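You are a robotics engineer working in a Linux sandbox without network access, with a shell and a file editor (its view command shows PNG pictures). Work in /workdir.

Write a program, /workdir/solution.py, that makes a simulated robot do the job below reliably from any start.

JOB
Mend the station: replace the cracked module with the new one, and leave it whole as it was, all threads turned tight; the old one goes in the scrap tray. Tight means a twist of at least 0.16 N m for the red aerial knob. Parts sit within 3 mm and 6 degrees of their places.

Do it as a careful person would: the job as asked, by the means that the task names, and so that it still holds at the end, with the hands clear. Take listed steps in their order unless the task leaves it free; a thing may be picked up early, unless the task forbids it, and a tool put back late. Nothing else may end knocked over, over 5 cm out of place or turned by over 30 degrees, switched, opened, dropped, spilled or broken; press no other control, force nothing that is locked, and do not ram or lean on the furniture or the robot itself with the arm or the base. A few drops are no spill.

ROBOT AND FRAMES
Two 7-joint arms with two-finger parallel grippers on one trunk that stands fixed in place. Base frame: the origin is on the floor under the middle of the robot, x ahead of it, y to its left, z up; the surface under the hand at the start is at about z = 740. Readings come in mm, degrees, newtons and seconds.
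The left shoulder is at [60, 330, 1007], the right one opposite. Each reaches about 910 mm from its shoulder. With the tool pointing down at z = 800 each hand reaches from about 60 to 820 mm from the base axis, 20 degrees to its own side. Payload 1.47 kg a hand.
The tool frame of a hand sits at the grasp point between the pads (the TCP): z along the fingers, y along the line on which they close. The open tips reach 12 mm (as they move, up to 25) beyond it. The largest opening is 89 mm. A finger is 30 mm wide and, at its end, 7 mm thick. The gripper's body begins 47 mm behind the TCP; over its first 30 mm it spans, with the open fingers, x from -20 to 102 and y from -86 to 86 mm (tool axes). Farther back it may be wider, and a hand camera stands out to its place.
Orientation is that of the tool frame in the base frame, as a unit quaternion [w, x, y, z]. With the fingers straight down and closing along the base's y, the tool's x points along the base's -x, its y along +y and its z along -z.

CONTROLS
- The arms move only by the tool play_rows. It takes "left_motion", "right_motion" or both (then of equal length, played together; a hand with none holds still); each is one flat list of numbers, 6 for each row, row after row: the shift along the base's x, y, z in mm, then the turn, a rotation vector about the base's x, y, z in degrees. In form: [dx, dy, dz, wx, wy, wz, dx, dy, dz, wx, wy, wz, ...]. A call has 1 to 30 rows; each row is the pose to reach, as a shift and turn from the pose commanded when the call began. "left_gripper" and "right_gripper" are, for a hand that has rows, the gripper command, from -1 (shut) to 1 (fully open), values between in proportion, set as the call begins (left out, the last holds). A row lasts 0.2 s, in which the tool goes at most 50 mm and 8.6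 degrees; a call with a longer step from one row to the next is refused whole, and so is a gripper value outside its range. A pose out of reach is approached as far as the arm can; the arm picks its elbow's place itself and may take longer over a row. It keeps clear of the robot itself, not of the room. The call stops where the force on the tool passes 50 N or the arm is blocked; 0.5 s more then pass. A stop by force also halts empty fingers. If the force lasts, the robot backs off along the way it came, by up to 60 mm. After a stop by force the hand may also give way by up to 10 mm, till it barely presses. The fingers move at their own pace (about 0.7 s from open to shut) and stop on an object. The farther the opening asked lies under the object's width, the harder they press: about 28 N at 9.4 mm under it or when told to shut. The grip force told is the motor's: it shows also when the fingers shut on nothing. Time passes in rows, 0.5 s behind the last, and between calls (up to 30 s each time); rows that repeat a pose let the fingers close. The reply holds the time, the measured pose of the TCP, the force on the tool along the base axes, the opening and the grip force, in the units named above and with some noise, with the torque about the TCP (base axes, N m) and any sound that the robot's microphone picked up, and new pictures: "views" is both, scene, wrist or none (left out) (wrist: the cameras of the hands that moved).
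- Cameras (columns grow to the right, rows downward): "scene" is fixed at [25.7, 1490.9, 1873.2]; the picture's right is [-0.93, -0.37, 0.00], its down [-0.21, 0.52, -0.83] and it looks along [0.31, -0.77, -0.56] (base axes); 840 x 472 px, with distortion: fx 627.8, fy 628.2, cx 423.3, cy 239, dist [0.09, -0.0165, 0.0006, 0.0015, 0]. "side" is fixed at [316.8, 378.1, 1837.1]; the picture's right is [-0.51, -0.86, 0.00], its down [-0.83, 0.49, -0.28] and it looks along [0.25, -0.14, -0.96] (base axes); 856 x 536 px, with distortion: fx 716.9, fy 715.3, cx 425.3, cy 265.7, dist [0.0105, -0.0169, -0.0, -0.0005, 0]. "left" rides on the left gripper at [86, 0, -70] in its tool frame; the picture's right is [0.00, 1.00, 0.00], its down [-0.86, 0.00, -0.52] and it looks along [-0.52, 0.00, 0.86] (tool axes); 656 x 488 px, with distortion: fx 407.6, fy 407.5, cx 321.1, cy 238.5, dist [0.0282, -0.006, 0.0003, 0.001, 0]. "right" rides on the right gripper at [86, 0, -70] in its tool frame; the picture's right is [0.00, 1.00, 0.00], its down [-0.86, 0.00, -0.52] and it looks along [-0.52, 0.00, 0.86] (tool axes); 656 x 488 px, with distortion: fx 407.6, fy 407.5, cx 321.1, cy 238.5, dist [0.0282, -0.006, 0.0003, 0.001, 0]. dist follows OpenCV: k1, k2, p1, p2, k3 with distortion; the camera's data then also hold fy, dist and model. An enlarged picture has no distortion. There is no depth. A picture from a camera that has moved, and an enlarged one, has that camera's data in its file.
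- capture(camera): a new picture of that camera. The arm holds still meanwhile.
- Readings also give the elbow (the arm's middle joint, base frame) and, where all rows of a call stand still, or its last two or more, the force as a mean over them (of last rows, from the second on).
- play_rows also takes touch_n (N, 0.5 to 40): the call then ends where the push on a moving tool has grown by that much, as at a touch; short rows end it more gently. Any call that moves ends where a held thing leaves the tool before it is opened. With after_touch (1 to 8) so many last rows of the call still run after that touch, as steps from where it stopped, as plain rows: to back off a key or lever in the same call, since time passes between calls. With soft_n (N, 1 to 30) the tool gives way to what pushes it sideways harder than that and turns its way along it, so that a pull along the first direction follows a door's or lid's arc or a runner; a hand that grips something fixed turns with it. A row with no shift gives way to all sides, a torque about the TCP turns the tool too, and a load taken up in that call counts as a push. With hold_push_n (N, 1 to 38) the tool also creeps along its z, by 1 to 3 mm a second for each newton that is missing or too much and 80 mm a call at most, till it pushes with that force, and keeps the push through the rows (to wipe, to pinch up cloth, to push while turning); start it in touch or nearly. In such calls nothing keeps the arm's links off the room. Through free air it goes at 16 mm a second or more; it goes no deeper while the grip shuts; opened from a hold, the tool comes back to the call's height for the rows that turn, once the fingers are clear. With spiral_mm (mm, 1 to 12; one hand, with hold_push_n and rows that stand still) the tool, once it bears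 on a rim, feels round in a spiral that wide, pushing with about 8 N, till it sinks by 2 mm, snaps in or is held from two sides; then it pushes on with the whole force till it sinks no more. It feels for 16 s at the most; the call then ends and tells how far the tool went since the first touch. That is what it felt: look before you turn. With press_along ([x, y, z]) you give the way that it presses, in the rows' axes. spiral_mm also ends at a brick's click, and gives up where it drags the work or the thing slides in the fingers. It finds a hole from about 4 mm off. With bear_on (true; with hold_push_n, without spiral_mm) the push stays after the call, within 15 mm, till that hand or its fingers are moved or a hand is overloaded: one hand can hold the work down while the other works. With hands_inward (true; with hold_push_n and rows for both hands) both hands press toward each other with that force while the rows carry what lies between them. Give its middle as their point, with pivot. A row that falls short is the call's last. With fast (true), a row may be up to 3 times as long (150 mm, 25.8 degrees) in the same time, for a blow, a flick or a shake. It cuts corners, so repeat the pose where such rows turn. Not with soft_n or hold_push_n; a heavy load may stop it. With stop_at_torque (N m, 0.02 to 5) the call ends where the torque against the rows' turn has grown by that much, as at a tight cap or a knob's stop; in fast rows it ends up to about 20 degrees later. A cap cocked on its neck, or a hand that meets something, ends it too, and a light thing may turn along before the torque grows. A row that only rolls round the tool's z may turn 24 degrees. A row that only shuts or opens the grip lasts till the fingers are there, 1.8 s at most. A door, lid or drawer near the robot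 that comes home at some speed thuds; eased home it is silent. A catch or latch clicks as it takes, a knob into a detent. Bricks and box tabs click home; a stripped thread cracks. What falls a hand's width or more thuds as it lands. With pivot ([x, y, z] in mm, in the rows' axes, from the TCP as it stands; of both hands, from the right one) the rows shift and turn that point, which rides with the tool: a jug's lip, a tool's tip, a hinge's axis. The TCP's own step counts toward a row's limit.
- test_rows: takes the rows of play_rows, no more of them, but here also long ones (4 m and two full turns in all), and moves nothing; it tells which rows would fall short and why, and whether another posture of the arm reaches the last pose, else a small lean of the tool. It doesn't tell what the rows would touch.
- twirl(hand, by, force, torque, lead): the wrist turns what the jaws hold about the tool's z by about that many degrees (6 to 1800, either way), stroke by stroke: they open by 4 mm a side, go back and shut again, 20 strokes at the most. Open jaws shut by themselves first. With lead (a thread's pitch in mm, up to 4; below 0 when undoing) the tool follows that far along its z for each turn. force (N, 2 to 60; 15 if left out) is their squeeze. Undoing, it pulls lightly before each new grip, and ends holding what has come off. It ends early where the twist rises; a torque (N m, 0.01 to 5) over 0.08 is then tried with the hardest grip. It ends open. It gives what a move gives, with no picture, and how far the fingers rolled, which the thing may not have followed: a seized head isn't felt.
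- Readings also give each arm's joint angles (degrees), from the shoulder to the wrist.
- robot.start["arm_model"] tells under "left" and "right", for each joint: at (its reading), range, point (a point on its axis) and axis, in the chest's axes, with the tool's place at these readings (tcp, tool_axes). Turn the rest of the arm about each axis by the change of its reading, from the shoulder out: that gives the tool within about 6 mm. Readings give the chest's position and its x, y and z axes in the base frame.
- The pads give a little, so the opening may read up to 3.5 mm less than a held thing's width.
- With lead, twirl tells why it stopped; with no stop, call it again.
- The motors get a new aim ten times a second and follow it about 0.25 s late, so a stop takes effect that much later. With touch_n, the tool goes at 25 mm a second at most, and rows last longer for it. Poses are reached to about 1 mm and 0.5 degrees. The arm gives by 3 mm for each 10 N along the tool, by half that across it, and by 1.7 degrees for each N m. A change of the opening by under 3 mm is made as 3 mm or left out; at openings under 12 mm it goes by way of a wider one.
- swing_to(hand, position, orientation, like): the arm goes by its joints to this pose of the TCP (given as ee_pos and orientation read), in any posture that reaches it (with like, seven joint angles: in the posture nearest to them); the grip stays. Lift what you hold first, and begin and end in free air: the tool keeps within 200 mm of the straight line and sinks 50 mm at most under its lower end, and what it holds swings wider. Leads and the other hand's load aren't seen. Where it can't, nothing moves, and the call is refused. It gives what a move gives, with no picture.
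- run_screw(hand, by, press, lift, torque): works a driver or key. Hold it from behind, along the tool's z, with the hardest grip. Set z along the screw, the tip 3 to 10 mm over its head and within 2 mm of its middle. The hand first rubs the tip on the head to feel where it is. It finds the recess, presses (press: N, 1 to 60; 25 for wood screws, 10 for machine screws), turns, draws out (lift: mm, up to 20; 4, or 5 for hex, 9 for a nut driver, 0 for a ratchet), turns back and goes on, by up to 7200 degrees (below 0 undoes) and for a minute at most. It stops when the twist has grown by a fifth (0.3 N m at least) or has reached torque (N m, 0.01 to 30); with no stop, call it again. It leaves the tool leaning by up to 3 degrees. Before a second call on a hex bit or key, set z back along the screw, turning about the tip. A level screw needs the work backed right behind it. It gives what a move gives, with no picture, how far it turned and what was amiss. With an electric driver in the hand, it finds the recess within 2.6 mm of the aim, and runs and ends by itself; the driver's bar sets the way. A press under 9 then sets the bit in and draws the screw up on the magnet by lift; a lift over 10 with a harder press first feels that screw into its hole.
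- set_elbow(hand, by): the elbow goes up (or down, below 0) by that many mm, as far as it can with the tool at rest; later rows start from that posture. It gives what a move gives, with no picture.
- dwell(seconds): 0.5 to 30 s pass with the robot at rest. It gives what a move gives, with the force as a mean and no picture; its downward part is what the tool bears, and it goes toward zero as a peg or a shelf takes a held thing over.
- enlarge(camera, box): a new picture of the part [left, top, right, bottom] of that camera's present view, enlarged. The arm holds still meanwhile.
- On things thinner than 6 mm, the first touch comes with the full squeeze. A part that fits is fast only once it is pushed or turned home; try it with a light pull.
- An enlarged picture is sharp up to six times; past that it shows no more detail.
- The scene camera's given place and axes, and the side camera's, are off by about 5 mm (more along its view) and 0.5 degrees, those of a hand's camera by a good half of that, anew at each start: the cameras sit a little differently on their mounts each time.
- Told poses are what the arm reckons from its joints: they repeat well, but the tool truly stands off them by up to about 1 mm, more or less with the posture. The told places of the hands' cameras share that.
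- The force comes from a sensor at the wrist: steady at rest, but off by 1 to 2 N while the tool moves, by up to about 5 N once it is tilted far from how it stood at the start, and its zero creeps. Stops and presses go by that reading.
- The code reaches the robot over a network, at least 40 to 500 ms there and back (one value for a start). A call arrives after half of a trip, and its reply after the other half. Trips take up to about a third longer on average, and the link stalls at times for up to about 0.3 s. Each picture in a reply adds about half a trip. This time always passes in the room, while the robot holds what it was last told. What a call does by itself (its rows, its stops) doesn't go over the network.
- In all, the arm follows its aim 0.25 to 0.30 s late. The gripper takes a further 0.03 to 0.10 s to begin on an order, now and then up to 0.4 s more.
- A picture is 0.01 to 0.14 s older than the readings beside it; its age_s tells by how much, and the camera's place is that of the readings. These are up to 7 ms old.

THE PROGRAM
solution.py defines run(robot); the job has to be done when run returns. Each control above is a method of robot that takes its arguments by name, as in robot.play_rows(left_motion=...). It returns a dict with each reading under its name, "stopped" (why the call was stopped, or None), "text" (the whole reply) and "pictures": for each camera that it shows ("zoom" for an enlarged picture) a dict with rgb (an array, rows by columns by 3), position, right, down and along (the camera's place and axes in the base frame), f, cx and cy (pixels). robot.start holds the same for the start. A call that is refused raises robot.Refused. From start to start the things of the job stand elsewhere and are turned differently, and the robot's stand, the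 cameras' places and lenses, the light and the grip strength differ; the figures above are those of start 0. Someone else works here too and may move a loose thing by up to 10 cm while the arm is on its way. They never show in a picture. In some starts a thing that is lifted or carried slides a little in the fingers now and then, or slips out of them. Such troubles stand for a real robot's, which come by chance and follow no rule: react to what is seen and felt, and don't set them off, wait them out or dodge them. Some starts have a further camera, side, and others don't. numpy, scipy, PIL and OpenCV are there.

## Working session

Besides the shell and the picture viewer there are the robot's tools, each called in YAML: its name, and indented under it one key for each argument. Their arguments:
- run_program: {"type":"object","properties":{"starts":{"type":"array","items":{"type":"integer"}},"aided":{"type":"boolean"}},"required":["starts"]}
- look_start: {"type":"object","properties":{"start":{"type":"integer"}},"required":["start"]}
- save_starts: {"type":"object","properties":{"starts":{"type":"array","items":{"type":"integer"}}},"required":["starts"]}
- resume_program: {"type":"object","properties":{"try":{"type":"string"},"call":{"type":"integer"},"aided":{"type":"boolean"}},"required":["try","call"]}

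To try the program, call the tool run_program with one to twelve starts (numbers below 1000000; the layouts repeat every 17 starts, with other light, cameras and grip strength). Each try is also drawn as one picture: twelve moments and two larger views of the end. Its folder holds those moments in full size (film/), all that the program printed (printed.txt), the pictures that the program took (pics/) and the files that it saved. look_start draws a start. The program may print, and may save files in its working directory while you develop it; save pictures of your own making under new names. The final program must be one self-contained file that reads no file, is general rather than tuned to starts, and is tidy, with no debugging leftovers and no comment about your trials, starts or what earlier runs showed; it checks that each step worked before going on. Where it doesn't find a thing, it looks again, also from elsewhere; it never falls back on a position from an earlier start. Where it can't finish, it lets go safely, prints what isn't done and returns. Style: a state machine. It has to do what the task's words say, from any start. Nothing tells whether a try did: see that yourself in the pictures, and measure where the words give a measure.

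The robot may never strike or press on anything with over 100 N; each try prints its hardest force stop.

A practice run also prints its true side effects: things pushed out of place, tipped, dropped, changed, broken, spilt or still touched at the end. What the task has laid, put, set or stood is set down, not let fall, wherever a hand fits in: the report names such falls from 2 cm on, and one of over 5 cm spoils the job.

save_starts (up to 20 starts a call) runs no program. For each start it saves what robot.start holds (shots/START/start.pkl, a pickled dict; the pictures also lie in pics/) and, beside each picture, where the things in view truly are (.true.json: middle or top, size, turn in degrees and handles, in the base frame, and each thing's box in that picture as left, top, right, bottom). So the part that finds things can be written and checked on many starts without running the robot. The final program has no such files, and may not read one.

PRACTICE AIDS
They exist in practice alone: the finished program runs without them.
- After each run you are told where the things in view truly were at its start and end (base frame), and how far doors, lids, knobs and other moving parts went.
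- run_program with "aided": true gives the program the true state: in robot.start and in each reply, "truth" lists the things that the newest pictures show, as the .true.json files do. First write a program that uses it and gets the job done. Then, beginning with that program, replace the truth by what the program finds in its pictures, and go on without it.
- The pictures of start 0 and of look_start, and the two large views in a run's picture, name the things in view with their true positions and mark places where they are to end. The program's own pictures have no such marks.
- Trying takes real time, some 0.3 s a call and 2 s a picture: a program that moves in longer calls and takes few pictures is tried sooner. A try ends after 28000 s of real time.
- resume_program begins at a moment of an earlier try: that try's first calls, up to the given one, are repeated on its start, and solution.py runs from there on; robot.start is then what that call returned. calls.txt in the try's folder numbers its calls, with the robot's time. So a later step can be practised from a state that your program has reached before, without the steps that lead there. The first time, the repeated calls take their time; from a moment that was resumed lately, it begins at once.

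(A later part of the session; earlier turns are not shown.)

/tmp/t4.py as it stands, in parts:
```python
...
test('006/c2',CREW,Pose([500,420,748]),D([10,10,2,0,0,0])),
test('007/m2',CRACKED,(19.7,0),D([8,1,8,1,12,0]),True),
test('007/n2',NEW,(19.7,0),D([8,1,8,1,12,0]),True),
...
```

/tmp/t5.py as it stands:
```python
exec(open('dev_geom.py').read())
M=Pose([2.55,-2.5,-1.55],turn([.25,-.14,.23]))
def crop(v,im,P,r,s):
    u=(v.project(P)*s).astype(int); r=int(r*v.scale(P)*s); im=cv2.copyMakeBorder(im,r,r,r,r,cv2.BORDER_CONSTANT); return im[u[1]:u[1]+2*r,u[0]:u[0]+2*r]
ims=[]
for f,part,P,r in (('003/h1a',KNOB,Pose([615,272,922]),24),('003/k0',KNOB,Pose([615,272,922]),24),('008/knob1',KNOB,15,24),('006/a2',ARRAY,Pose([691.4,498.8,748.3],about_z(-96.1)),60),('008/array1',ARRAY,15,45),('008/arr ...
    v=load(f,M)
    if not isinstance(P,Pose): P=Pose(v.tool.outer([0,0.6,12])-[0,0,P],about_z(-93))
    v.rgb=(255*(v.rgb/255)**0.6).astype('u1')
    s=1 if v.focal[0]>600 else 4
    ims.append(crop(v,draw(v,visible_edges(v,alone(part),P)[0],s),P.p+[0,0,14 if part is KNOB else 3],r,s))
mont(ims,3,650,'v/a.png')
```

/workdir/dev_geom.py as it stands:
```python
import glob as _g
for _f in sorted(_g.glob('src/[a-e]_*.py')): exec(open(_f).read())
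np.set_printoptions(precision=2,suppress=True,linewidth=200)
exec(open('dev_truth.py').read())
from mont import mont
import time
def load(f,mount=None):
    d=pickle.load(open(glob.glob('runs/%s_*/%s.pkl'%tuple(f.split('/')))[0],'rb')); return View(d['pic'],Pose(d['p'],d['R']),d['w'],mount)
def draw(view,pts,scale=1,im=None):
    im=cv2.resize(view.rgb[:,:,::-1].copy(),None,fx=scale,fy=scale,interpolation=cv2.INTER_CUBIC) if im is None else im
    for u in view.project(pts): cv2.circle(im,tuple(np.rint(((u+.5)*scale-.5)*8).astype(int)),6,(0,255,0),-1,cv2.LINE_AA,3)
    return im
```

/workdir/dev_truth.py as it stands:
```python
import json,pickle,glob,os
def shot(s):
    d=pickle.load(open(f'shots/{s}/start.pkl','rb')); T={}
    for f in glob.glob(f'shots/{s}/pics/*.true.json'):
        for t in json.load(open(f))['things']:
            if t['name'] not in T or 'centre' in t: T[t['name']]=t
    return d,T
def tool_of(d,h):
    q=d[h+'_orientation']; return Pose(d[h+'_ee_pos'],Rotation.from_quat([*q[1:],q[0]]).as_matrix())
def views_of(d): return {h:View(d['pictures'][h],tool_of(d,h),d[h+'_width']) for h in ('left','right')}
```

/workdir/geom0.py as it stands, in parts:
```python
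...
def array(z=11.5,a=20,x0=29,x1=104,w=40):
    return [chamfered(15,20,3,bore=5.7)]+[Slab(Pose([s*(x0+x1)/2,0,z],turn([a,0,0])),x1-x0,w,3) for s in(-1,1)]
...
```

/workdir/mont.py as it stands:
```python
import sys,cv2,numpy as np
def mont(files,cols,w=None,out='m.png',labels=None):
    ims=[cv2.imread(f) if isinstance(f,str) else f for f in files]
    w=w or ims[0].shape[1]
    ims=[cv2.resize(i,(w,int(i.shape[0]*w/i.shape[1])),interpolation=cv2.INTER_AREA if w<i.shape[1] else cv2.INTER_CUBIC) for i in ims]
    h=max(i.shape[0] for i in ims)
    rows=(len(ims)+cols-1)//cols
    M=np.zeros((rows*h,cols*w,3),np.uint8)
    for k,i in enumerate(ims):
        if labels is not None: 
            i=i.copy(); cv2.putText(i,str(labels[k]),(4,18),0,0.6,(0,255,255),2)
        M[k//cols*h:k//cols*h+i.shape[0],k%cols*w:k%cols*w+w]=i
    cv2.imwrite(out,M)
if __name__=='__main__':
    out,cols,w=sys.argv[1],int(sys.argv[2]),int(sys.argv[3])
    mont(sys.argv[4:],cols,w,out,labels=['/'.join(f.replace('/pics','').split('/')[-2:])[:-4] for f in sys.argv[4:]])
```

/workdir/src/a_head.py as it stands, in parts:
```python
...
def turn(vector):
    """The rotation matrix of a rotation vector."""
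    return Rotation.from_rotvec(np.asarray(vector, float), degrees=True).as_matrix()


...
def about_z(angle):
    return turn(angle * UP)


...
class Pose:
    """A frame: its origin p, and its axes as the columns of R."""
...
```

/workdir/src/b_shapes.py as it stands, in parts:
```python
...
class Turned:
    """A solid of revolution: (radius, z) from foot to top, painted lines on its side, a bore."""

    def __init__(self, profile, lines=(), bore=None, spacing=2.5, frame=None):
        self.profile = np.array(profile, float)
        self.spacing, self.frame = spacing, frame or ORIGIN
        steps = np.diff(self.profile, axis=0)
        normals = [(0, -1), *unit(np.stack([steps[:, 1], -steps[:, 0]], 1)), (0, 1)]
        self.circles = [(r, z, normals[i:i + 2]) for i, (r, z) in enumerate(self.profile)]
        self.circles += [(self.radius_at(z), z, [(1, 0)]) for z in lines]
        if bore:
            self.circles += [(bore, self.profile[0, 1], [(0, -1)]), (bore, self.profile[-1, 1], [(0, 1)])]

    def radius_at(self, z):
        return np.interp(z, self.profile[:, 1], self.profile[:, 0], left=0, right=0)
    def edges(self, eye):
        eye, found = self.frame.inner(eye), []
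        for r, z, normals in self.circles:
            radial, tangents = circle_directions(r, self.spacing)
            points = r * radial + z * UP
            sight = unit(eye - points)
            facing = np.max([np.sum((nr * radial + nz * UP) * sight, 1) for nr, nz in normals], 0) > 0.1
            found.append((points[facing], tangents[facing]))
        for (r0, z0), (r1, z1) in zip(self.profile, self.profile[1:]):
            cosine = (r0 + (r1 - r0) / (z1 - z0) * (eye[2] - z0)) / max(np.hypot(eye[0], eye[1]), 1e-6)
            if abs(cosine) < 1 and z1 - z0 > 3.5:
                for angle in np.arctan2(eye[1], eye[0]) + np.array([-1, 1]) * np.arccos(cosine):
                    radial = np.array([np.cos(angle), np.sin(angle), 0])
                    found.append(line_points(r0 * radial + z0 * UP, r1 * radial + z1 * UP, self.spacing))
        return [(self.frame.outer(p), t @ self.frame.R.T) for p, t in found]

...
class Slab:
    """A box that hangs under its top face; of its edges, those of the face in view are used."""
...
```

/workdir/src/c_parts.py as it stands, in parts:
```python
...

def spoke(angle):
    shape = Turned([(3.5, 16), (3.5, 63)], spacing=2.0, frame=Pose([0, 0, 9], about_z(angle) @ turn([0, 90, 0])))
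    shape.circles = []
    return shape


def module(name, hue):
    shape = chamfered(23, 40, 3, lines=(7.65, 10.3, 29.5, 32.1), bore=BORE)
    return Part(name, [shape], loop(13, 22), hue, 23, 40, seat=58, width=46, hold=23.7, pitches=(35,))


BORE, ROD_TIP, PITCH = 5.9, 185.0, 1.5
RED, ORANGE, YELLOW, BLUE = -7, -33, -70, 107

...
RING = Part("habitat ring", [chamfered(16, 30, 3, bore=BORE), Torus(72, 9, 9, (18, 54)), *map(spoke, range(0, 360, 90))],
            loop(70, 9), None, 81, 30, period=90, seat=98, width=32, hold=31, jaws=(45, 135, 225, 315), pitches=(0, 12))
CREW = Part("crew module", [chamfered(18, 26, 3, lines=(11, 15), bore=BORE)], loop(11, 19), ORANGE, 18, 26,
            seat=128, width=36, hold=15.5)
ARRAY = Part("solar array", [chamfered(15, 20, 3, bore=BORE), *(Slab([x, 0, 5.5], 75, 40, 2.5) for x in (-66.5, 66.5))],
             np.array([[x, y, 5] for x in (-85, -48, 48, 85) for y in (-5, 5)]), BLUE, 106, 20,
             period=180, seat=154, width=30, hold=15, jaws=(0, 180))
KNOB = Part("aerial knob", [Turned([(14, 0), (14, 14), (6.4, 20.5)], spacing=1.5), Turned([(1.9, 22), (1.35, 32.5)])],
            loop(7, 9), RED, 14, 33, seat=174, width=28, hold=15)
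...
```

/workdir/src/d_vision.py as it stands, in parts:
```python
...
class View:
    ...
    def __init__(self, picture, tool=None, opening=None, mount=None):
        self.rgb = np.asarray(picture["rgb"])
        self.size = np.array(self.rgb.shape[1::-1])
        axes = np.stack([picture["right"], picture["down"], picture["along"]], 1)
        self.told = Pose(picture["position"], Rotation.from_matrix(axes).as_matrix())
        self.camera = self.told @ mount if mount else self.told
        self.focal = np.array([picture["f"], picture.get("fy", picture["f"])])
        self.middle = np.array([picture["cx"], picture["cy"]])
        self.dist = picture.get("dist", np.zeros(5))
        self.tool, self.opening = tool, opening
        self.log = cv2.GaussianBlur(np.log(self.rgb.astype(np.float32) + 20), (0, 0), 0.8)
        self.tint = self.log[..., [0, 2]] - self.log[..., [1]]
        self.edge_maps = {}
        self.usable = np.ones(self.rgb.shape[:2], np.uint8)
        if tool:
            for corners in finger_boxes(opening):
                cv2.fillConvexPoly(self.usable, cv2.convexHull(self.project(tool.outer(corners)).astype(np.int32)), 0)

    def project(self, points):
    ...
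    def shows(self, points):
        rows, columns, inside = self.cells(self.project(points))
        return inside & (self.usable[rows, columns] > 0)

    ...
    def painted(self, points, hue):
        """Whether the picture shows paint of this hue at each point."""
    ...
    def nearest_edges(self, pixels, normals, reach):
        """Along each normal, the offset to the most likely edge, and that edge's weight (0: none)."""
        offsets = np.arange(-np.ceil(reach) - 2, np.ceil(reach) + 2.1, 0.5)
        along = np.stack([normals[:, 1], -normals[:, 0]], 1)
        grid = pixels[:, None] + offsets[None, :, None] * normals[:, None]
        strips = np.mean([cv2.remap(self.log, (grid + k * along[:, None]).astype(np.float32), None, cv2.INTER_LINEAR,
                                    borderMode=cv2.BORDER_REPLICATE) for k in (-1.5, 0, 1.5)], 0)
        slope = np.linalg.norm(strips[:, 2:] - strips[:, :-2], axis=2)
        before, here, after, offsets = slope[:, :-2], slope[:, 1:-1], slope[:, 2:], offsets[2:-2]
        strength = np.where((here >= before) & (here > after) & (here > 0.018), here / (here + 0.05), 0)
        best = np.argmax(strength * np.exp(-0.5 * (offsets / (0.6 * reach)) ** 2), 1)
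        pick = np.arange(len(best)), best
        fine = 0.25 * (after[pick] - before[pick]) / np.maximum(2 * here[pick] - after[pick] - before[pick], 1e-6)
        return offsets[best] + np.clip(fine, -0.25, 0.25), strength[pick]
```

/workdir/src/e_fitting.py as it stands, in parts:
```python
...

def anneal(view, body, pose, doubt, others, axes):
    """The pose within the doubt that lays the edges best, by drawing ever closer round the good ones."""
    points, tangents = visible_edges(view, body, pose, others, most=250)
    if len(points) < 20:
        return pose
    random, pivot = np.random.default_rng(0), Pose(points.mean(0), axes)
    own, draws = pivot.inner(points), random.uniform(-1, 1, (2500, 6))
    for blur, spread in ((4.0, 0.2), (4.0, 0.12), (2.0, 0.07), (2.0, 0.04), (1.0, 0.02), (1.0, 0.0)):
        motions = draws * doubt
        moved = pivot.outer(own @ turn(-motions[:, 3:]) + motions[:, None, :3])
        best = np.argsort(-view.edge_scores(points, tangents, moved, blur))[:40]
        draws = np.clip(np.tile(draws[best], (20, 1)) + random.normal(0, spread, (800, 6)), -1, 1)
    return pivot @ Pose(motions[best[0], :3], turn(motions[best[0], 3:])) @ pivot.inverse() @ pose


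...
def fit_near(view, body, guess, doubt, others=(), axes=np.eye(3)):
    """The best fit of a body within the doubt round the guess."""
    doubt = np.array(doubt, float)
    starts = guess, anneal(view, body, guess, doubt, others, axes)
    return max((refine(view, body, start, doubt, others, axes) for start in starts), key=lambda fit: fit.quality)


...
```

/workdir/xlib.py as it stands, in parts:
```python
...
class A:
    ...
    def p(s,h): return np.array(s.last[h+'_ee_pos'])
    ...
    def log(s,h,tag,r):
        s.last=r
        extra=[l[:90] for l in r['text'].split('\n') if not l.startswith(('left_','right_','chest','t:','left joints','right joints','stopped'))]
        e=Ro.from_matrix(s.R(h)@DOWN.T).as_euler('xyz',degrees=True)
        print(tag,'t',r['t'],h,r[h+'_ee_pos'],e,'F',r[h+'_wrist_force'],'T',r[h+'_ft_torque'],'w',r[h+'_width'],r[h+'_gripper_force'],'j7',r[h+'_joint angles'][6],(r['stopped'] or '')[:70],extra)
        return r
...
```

View /workdir/v/a.png

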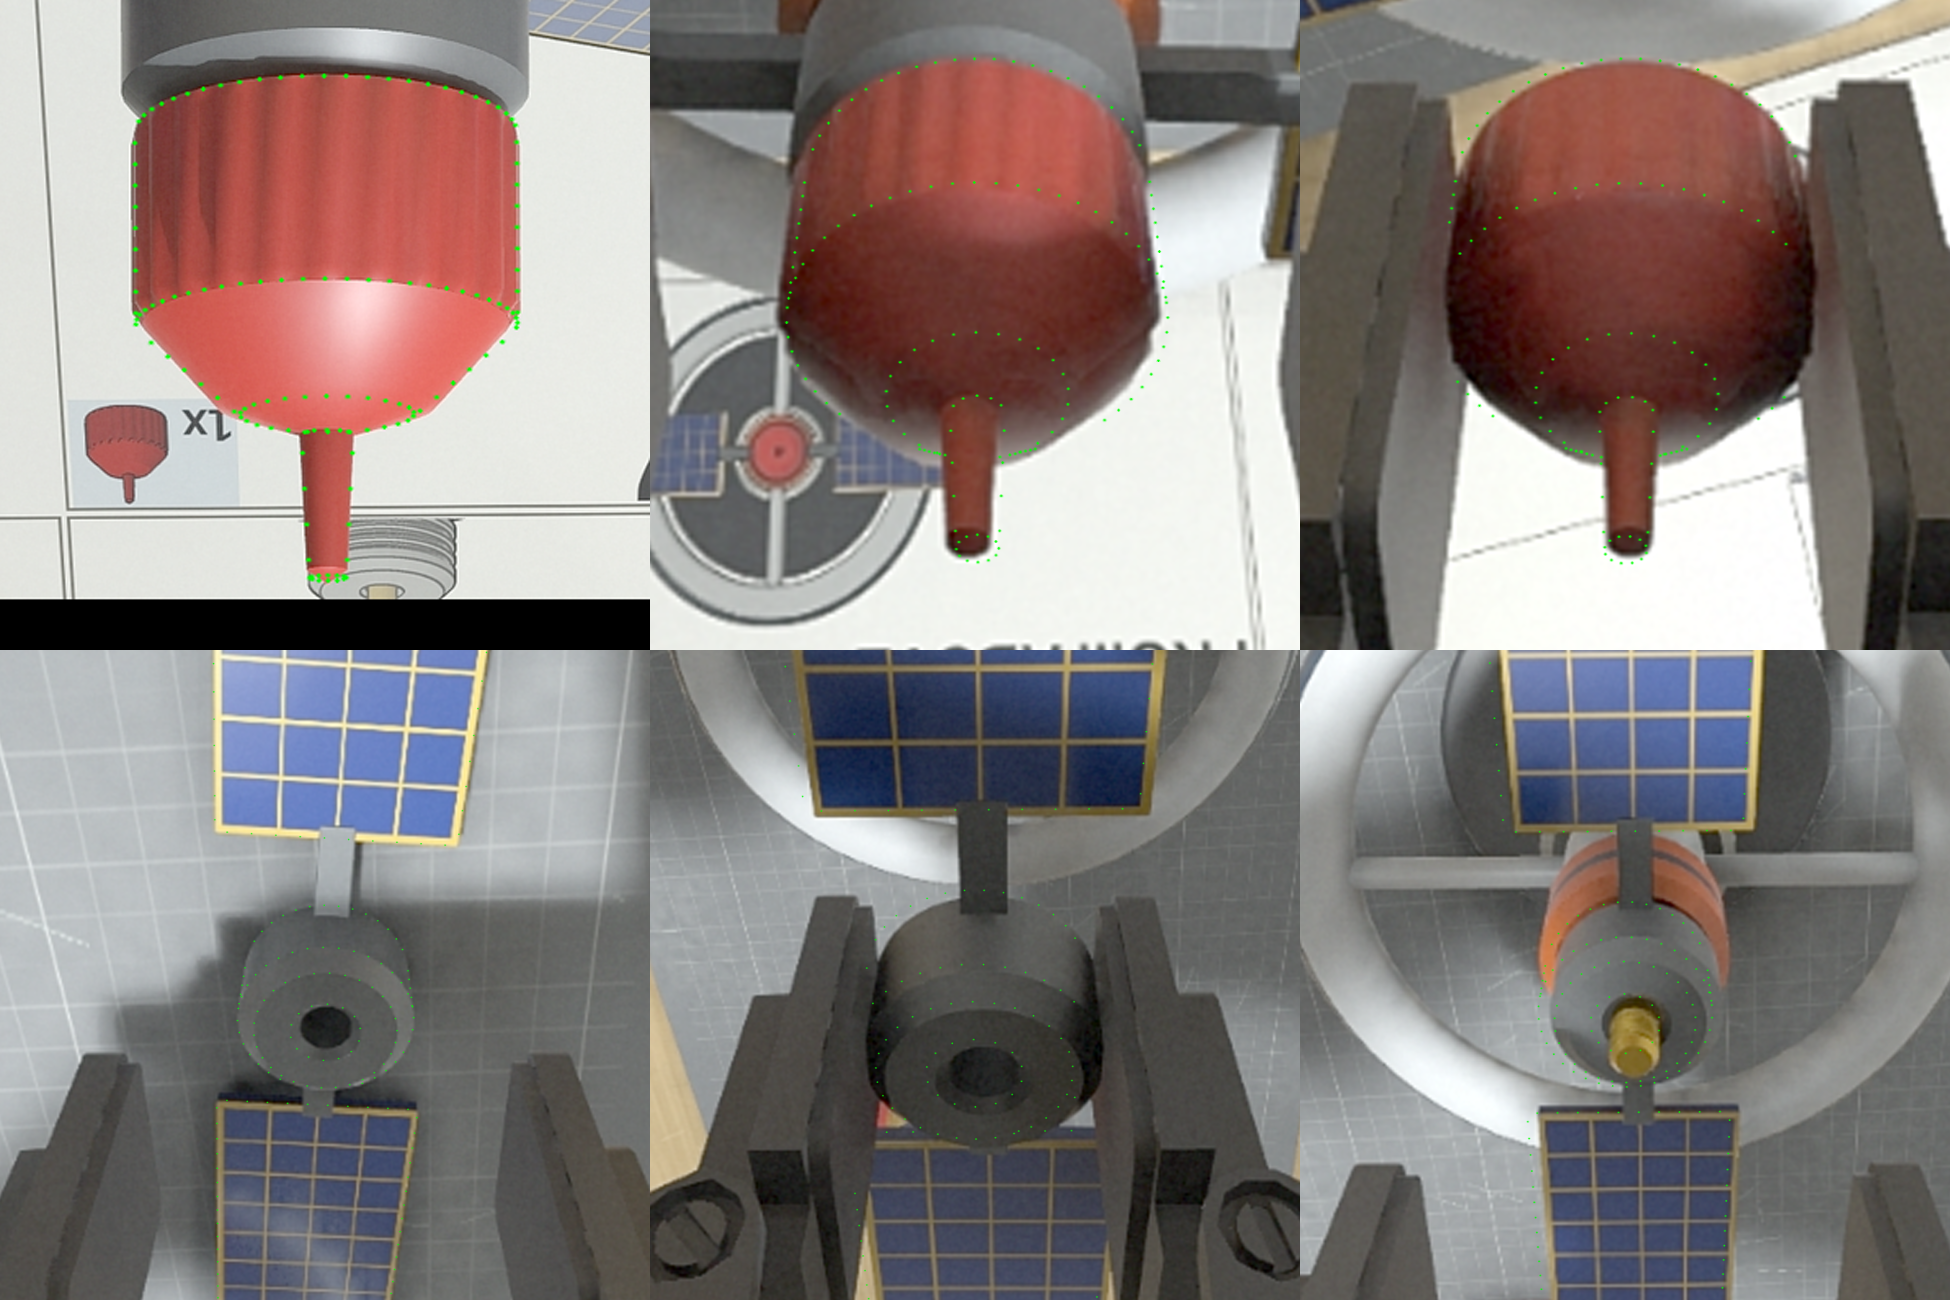

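```bash
cd /workdir; python3 - <<'E'
s=open('src/b_shapes.py').read()
s=s.replace('''    """A solid of revolution: (radius, z) from foot to top, painted lines on its side, a bore."""

    def __init__(self, profile, lines=(), bore=None, spacing=2.5, frame=None):
        self.profile = np.array(profile, float)
        self.spacing, self.frame = spacing, frame or ORIGIN
''','''    """A solid of revolution: (radius, z) from foot to top.  A smooth one shows its outline only."""

    def __init__(self, profile, lines=(), bore=None, smooth=False, spacing=2.5, frame=ORIGIN):
        self.profile = np.array(profile, float)
        self.smooth, self.spacing, self.frame = smooth, spacing, frame
''')
s=s.replace('''            facing = np.max([np.sum((nr * radial + nz * UP) * sight, 1) for nr, nz in normals], 0) > 0.1
            found.append((points[facing], tangents[facing]))''','''            facing = np.array([np.sum((nr * radial + nz * UP) * sight, 1) for nr, nz in normals])
            seen = (facing.max(0) > 0.1) & ((facing.min(0) < 0) | (not self.smooth))
            found.append((points[seen], tangents[seen]))''')
open('src/b_shapes.py','w').write(s)
s=open('src/c_parts.py').read()
a=s.index("def spoke"); b=s.index("def module")
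s=s[:a]+'''def spoke(angle):
    return Turned([(3.5, 10), (3.5, 70)], smooth=True, frame=Pose([0, 0, 9], about_z(angle) @ turn([0, 90, 0])))


def wing(side):
    """The boom, the panel and the cells within its frame."""
    return [Slab([side * 22, 0, 7], 16, 6, 6, spacing=2.0), Slab([side * 66.5, 0, 5.5], 75, 40, 3),
            Slab([side * 66.5, 0, 5.5], 73, 37.4, 0)]


'''+s[b:]
s=s.replace("*(Slab([x, 0, 5.5], 75, 40, 2.5) for x in (-66.5, 66.5))]","*wing(-1), *wing(1)]")
s=s.replace("for x in (-85, -48, 48, 85) for y in (-5, 5)]","for x in (-90, -71, -43, 43, 71, 90) for y in (-5, 5)]")
s=s.replace("[Turned([(14, 0), (14, 14), (6.4, 20.5)], spacing=1.5), Turned([(1.9, 22), (1.35, 32.5)])]","[Turned([(14, 0), (14, 14)], spacing=1.5), Turned([(2, 21), (1.5, 32)], spacing=1.0),\n                            Turned([(14, 14), (7.5, 20), (2, 22)], smooth=True, spacing=1.5)]")
open('src/c_parts.py','w').write(s)
E
python3 /tmp/t4.py; python3 /tmp/t5.py
```

```text
007/n0 q0.90 p0.9 d=[ 0.56  0.12 -0.02] r=[0.07 0.02 0.  ] | 0.0/0.0(0.90) 0.0/0.1(0.90) 0.0/0.0(0.90) 0.0/0.0(0.90) 0.0/0.0(0.90) 0.0/0.0(0.90) 0.3s
006/a2 q0.82 p0.8 d=[ 1.46 -0.06  0.65] r=[ 0.    0.   -3.09] | 0.0/0.0(0.82) 0.0/0.0(0.82) 0.0/0.0(0.82) 0.1/0.0(0.82) 0.1/0.0(0.82) 0.0/0.0(0.82) 0.2s
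007/r2 q0.84 p0.9 d=[0.61 0.27 0.23] r=[0.   0.   0.43] | 0.0/0.0(0.84) 0.0/0.0(0.84) 0.0/0.0(0.84) 0.0/0.0(0.84) 0.0/0.0(0.84) 0.0/0.0(0.84) 0.2s
008/knob0 q0.71 p1.0 d=[ 1.26 -0.19 -1.1 ] r=[0. 0. 0.] | 0.1/0.0(0.70) 0.5/0.0(0.70) 0.0/0.0(0.70) 0.3/0.0(0.70) 0.1/0.0(0.70) 1.3/0.0(0.71) 0.2s
006/c2 q0.85 p1.0 d=[1.46 1.15 0.48] r=[0. 0. 0.] | 0.0/0.0(0.85) 0.0/0.0(0.85) 0.0/0.0(0.85) 0.2/0.0(0.85) 0.0/0.0(0.85) 0.1/0.0(0.85) 0.1s
007/m2 q0.95 p0.9 d=[ 0.95  0.11 -1.37] r=[-0.2   0.42 -0.  ] | 0.0/0.0(0.95) 0.0/0.0(0.95) 0.0/0.0(0.95) 0.0/0.1(0.95) 0.0/0.1(0.95) 0.1/0.1(0.95) 0.1s
007/n2 q0.92 p1.0 d=[ 2.81  0.83 -0.32] r=[0.07 0.63 0.  ] | 0.0/0.1(0.92) 0.0/0.1(0.92) 0.0/0.1(0.92) 0.1/0.0(0.92) 0.0/0.1(0.92) 0.1/0.2(0.92) 0.1s
008/ring1 q0.85 p0.8 d=[ 0.12  1.03 -0.41] r=[-0.16  0.1   0.12] | 0.0/0.0(0.85) 0.0/0.0(0.85) 0.0/0.0(0.85) 0.0/0.0(0.85) 0.0/0.0(0.85) 0.0/0.0(0.85) 0.2s
008/crew1 q0.91 p1.0 d=[0.07 0.53 0.24] r=[ 0.27  0.24 -0.  ] | 0.0/0.1(0.92) 0.2/0.5(0.91) 0.0/0.1(0.91) 0.0/0.1(0.91) 0.3/0.6(0.90) 0.1/0.2(0.92) 0.1s
008/array1 q0.59 p0.7 d=[-1.45  1.72 -0.28] r=[-0.09 -1.52 -0.57] | 0.8/0.7(0.60) 1.7/1.3(0.78) 1.7/1.3(0.78) 1.7/1.3(0.78) 1.7/1.3(0.78) 1.6/1.3(0.78) 0.3s
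008/knob1 q0.72 p1.0 d=[-1.54  0.84  1.93] r=[-0.    1.81 -0.  ] | 0.1/0.1(0.72) 0.1/0.1(0.71) 0.1/0.1(0.71) 0.0/0.1(0.71) 0.1/0.2(0.72) 0.0/0.0(0.71) 0.1s
006/c1 q0.89 p1.0 d=[-0.7   1.02  0.98] r=[-0.05  0.61  0.  ] | 0.1/0.2(0.89) 0.2/0.5(0.89) 0.1/0.2(0.89) 0.1/0.2(0.89) 0.1/0.1(0.89) 0.1/0.3(0.89) 0.1s
```

View /workdir/v/a.png

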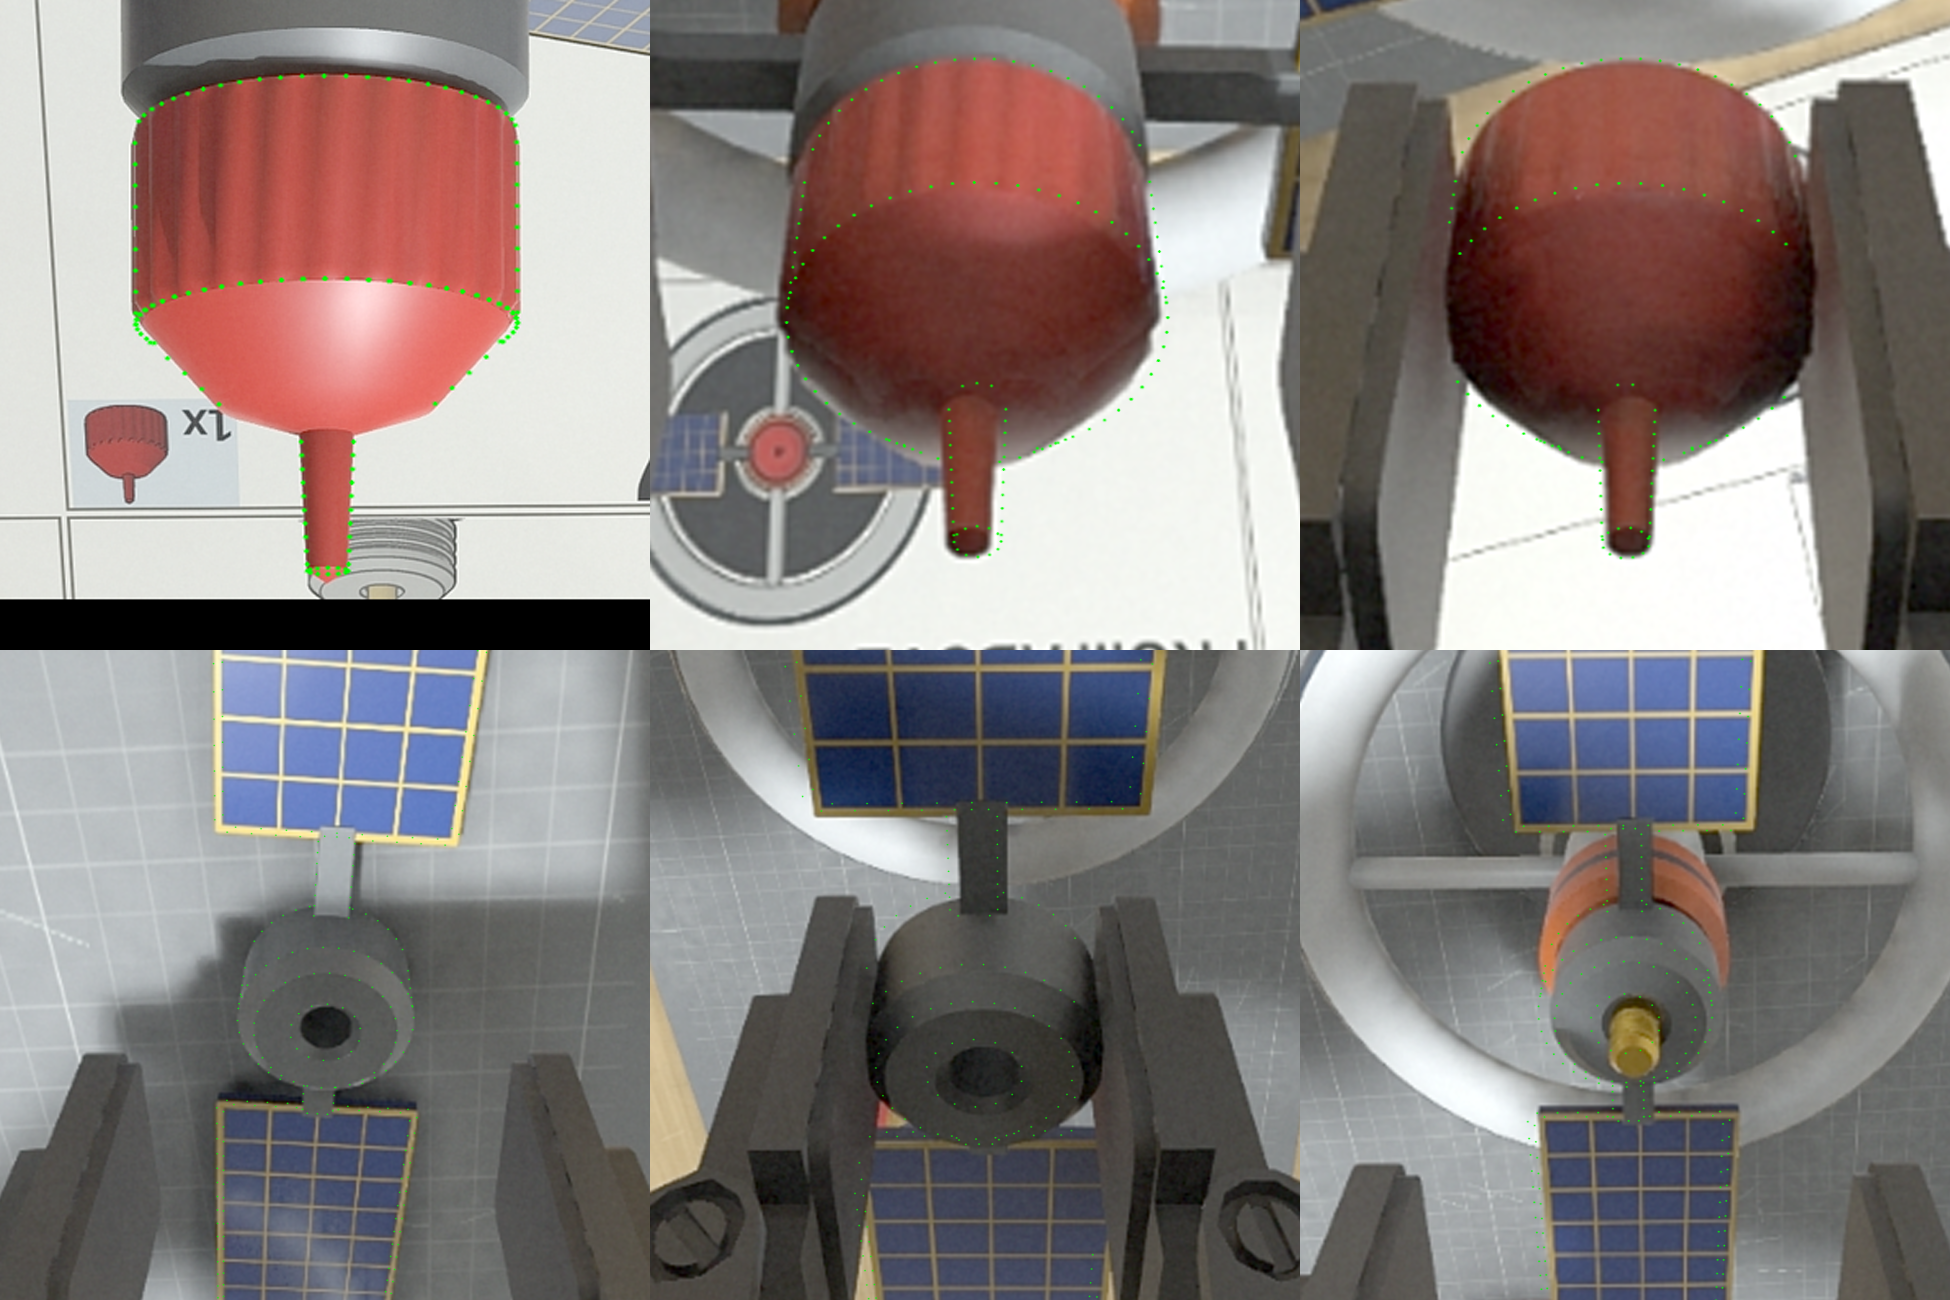

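```bash
cd /workdir; python3 - <<'E'
s=open('src/d_vision.py').read()
s=s.replace("""        self.log = cv2.GaussianBlur(np.log(self.rgb.astype(np.float32) + 20), (0, 0), 0.8)
""","""        self.smooth = cv2.GaussianBlur(self.rgb.astype(np.float32) + 20, (0, 0), 0.8)
        self.log = np.log(self.smooth)
""")
old=s[s.index("        strips = np.mean("):s.index("        best = np.argmax(strength")]
new='''        strips = np.mean([cv2.remap(self.smooth, (grid + k * along[:, None]).astype("f4"), None, cv2.INTER_LINEAR,
                                    borderMode=cv2.BORDER_REPLICATE) for k in (-1.5, 0, 1.5)], 0)
        slope = np.linalg.norm(strips[:, 2:] - strips[:, :-2], axis=2)
        before, here, after, offsets = slope[:, :-2], slope[:, 1:-1], slope[:, 2:], offsets[2:-2]
        contrast = here / strips[:, 2:-2].mean(2)
        strength = np.where((here >= before) & (here > after) & (contrast > 0.018), contrast / (contrast + 0.05), 0)
'''
s=s.replace(old,new); open('src/d_vision.py','w').write(s)
s=open('src/e_fitting.py').read()
s=s.replace("def anneal(view, body, pose, doubt, others, axes):","def anneal(view, body, pose, doubt, others, axes, random):")
s=s.replace("random, pivot = np.random.default_rng(0), Pose(points.mean(0), axes)","pivot = Pose(points.mean(0), axes)")
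s=s.replace("""    doubt = np.array(doubt, float)
    starts = guess, anneal(view, body, guess, doubt, others, axes)""","""    doubt, random = np.array(doubt, float), np.random.default_rng(0)
    starts = [guess, *(anneal(view, body, guess, doubt, others, axes, random) for _ in range(3))]""")
open('src/e_fitting.py','w').write(s)
E
sed -i 's/D(\[8,1,8,1,12,/D([8,2,8,2,12,/' /tmp/t4.py; python3 /tmp/t4.py
```

```text
007/n0 q0.91 p0.9 d=[ 0.6   0.09 -0.05] r=[ 0.06  0.02 -0.  ] | 0.0/0.1(0.91) 0.0/0.1(0.91) 0.0/0.0(0.91) 0.0/0.0(0.91) 0.0/0.0(0.91) 0.0/0.0(0.91) 0.5s
006/a2 q0.83 p0.8 d=[ 1.46 -0.03  0.7 ] r=[ 0.    0.   -3.09] | 0.0/0.0(0.83) 0.0/0.0(0.83) 0.0/0.0(0.83) 0.0/0.0(0.83) 0.1/0.0(0.83) 0.0/0.0(0.83) 0.4s
007/r2 q0.85 p0.9 d=[0.62 0.26 0.22] r=[0.   0.   0.42] | 0.0/0.0(0.85) 0.0/0.0(0.85) 0.0/0.0(0.85) 0.0/0.0(0.85) 0.0/0.0(0.85) 0.0/0.0(0.85) 0.4s
008/knob0 q0.67 p1.0 d=[ 0.96 -0.08 -0.75] r=[0. 0. 0.] | 0.5/0.0(0.68) 0.0/0.0(0.67) 0.2/0.0(0.67) 0.1/0.0(0.67) 0.0/0.0(0.67) 0.4/0.0(0.67) 0.4s
006/c2 q0.84 p1.0 d=[1.48 1.12 0.44] r=[0. 0. 0.] | 0.0/0.0(0.84) 0.0/0.0(0.84) 0.0/0.0(0.84) 0.1/0.0(0.84) 0.1/0.0(0.84) 0.0/0.0(0.84) 0.3s
007/m2 q0.94 p0.9 d=[ 0.96  0.15 -1.42] r=[-0.26  0.35  0.  ] | 0.0/0.0(0.94) 0.0/0.0(0.94) 0.0/0.0(0.94) 0.0/0.0(0.94) 0.0/0.1(0.94) 0.0/0.0(0.94) 0.3s
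007/n2 q0.91 p1.0 d=[ 2.79  0.81 -0.37] r=[ 0.13  0.49 -0.  ] | 0.0/0.0(0.92) 0.0/0.0(0.91) 0.0/0.0(0.91) 0.0/0.0(0.91) 0.0/0.0(0.91) 0.0/0.0(0.91) 0.3s
008/ring1 q0.85 p0.8 d=[ 0.1   1.04 -0.39] r=[-0.16  0.09  0.11] | 0.0/0.0(0.85) 0.0/0.0(0.85) 0.0/0.0(0.85) 0.0/0.0(0.85) 0.0/0.0(0.85) 0.0/0.0(0.85) 0.4s
008/crew1 q0.92 p1.0 d=[0.1  0.49 0.18] r=[0.4  0.19 0.  ] | 0.0/0.0(0.92) 0.0/0.1(0.92) 0.0/0.0(0.92) 0.0/0.0(0.92) 0.1/0.2(0.92) 0.0/0.0(0.92) 0.2s
008/array1 q0.78 p0.7 d=[-0.06  1.99 -1.33] r=[-0.44 -0.32 -0.27] | 0.0/0.1(0.78) 0.0/0.0(0.78) 0.0/0.0(0.78) 0.0/0.2(0.78) 0.0/0.0(0.78) 0.0/0.1(0.78) 0.6s
008/knob1 q0.71 p1.0 d=[-1.28  0.85  1.55] r=[-0.06  1.47 -0.  ] | 0.0/0.0(0.70) 0.0/0.1(0.70) 0.1/0.1(0.70) 0.1/0.1(0.70) 0.1/0.1(0.70) 0.0/0.0(0.71) 0.3s
006/c1 q0.90 p1.0 d=[-0.68  1.07  0.92] r=[-0.17  0.55  0.  ] | 0.0/0.0(0.90) 0.0/0.0(0.90) 0.0/0.1(0.90) 0.1/0.2(0.90) 0.1/0.2(0.90) 0.0/0.0(0.90) 0.3s
```

```bash
cd /workdir; sed -i 's/Turned(\[(14, 0), (14, 14)\], spacing=1.5)/Turned([(13.8, 0), (13.8, 14)], spacing=1.5)/; s/Turned(\[(14, 14), (7.5, 20)/Turned([(13.8, 14), (7.5, 20)/; s/loop(70, 9), None, 81/loop(70, 9, 16), None, 81/' src/c_parts.py
cat >> src/e_fitting.py <<'E'
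class Floor:
    """A map of the table: how far the surface has been seen to be plain and bare round each place."""
    CELL, CORNER, SHAPE = 5.0, np.array([250.0, -500.0]), (130, 270)

    def __init__(self):
        xy = self.CORNER + self.CELL * np.moveaxis(np.indices(self.SHAPE), 0, -1)
        self.places = np.dstack([xy, np.full(self.SHAPE, (TABLE_Z + BOARD_Z) / 2)])
        self.bare = np.zeros(self.SHAPE)

    def add(self, view):
        patch = cv2.remap(cv2.GaussianBlur(view.log, (0, 0), 1.5), view.project(self.places).astype("f4"), None,
                          cv2.INTER_LINEAR, borderMode=cv2.BORDER_REPLICATE)
        detail = patch - cv2.GaussianBlur(patch, (0, 0), 1.5)
        plain = (np.abs(detail.mean(2)) < 0.06) & (np.abs(detail[..., 0] - detail[..., 2]) < 0.035)
        plain &= view.shows(self.places) & (view.painted(self.places, None) | view.painted(self.places, WOOD))
        plain[[0, -1]] = plain[:, [0, -1]] = False
        self.bare = np.maximum(self.bare, self.CELL * cv2.distanceTransform(plain.astype(np.uint8), cv2.DIST_L2, 5))

    def room(self, points):
        cells = np.clip(np.rint((points[..., :2] - self.CORNER) / self.CELL).astype(int), 0, np.array(self.SHAPE) - 1)
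        return self.bare[cells[..., 0], cells[..., 1]]


E
sed -i 's/^RED, ORANGE, YELLOW, BLUE = -7, -33, -70, 107/RED, ORANGE, YELLOW, WOOD, BLUE = -7, -33, -70, -70, 107/' src/c_parts.py
cat > /tmp/t6.py <<'E'
exec(open('dev_geom.py').read())
ims=[]
for s in range(17,37):
    d,T=shot(s); F=Floor(); acc=np.zeros((*F.SHAPE,3),'u1')
    for h,v in views_of(d).items():
        F.add(v); p=cv2.remap(v.rgb,v.project(F.places).astype('f4'),None,1); m=v.shows(F.places)&(acc.sum(2)==0); acc[m]=p[m]
    im=acc[:,:,::-1].copy(); im[F.bare==0]//=4; im[F.bare>=25,1]=255; im[F.bare>=45,0]=255
    ims.append(im[::-1,::-1].copy())
mont(ims,4,480,'v/a.png',labels=list(range(17,37)))
E
python3 /tmp/t6.py
```

```text
(no output)
```

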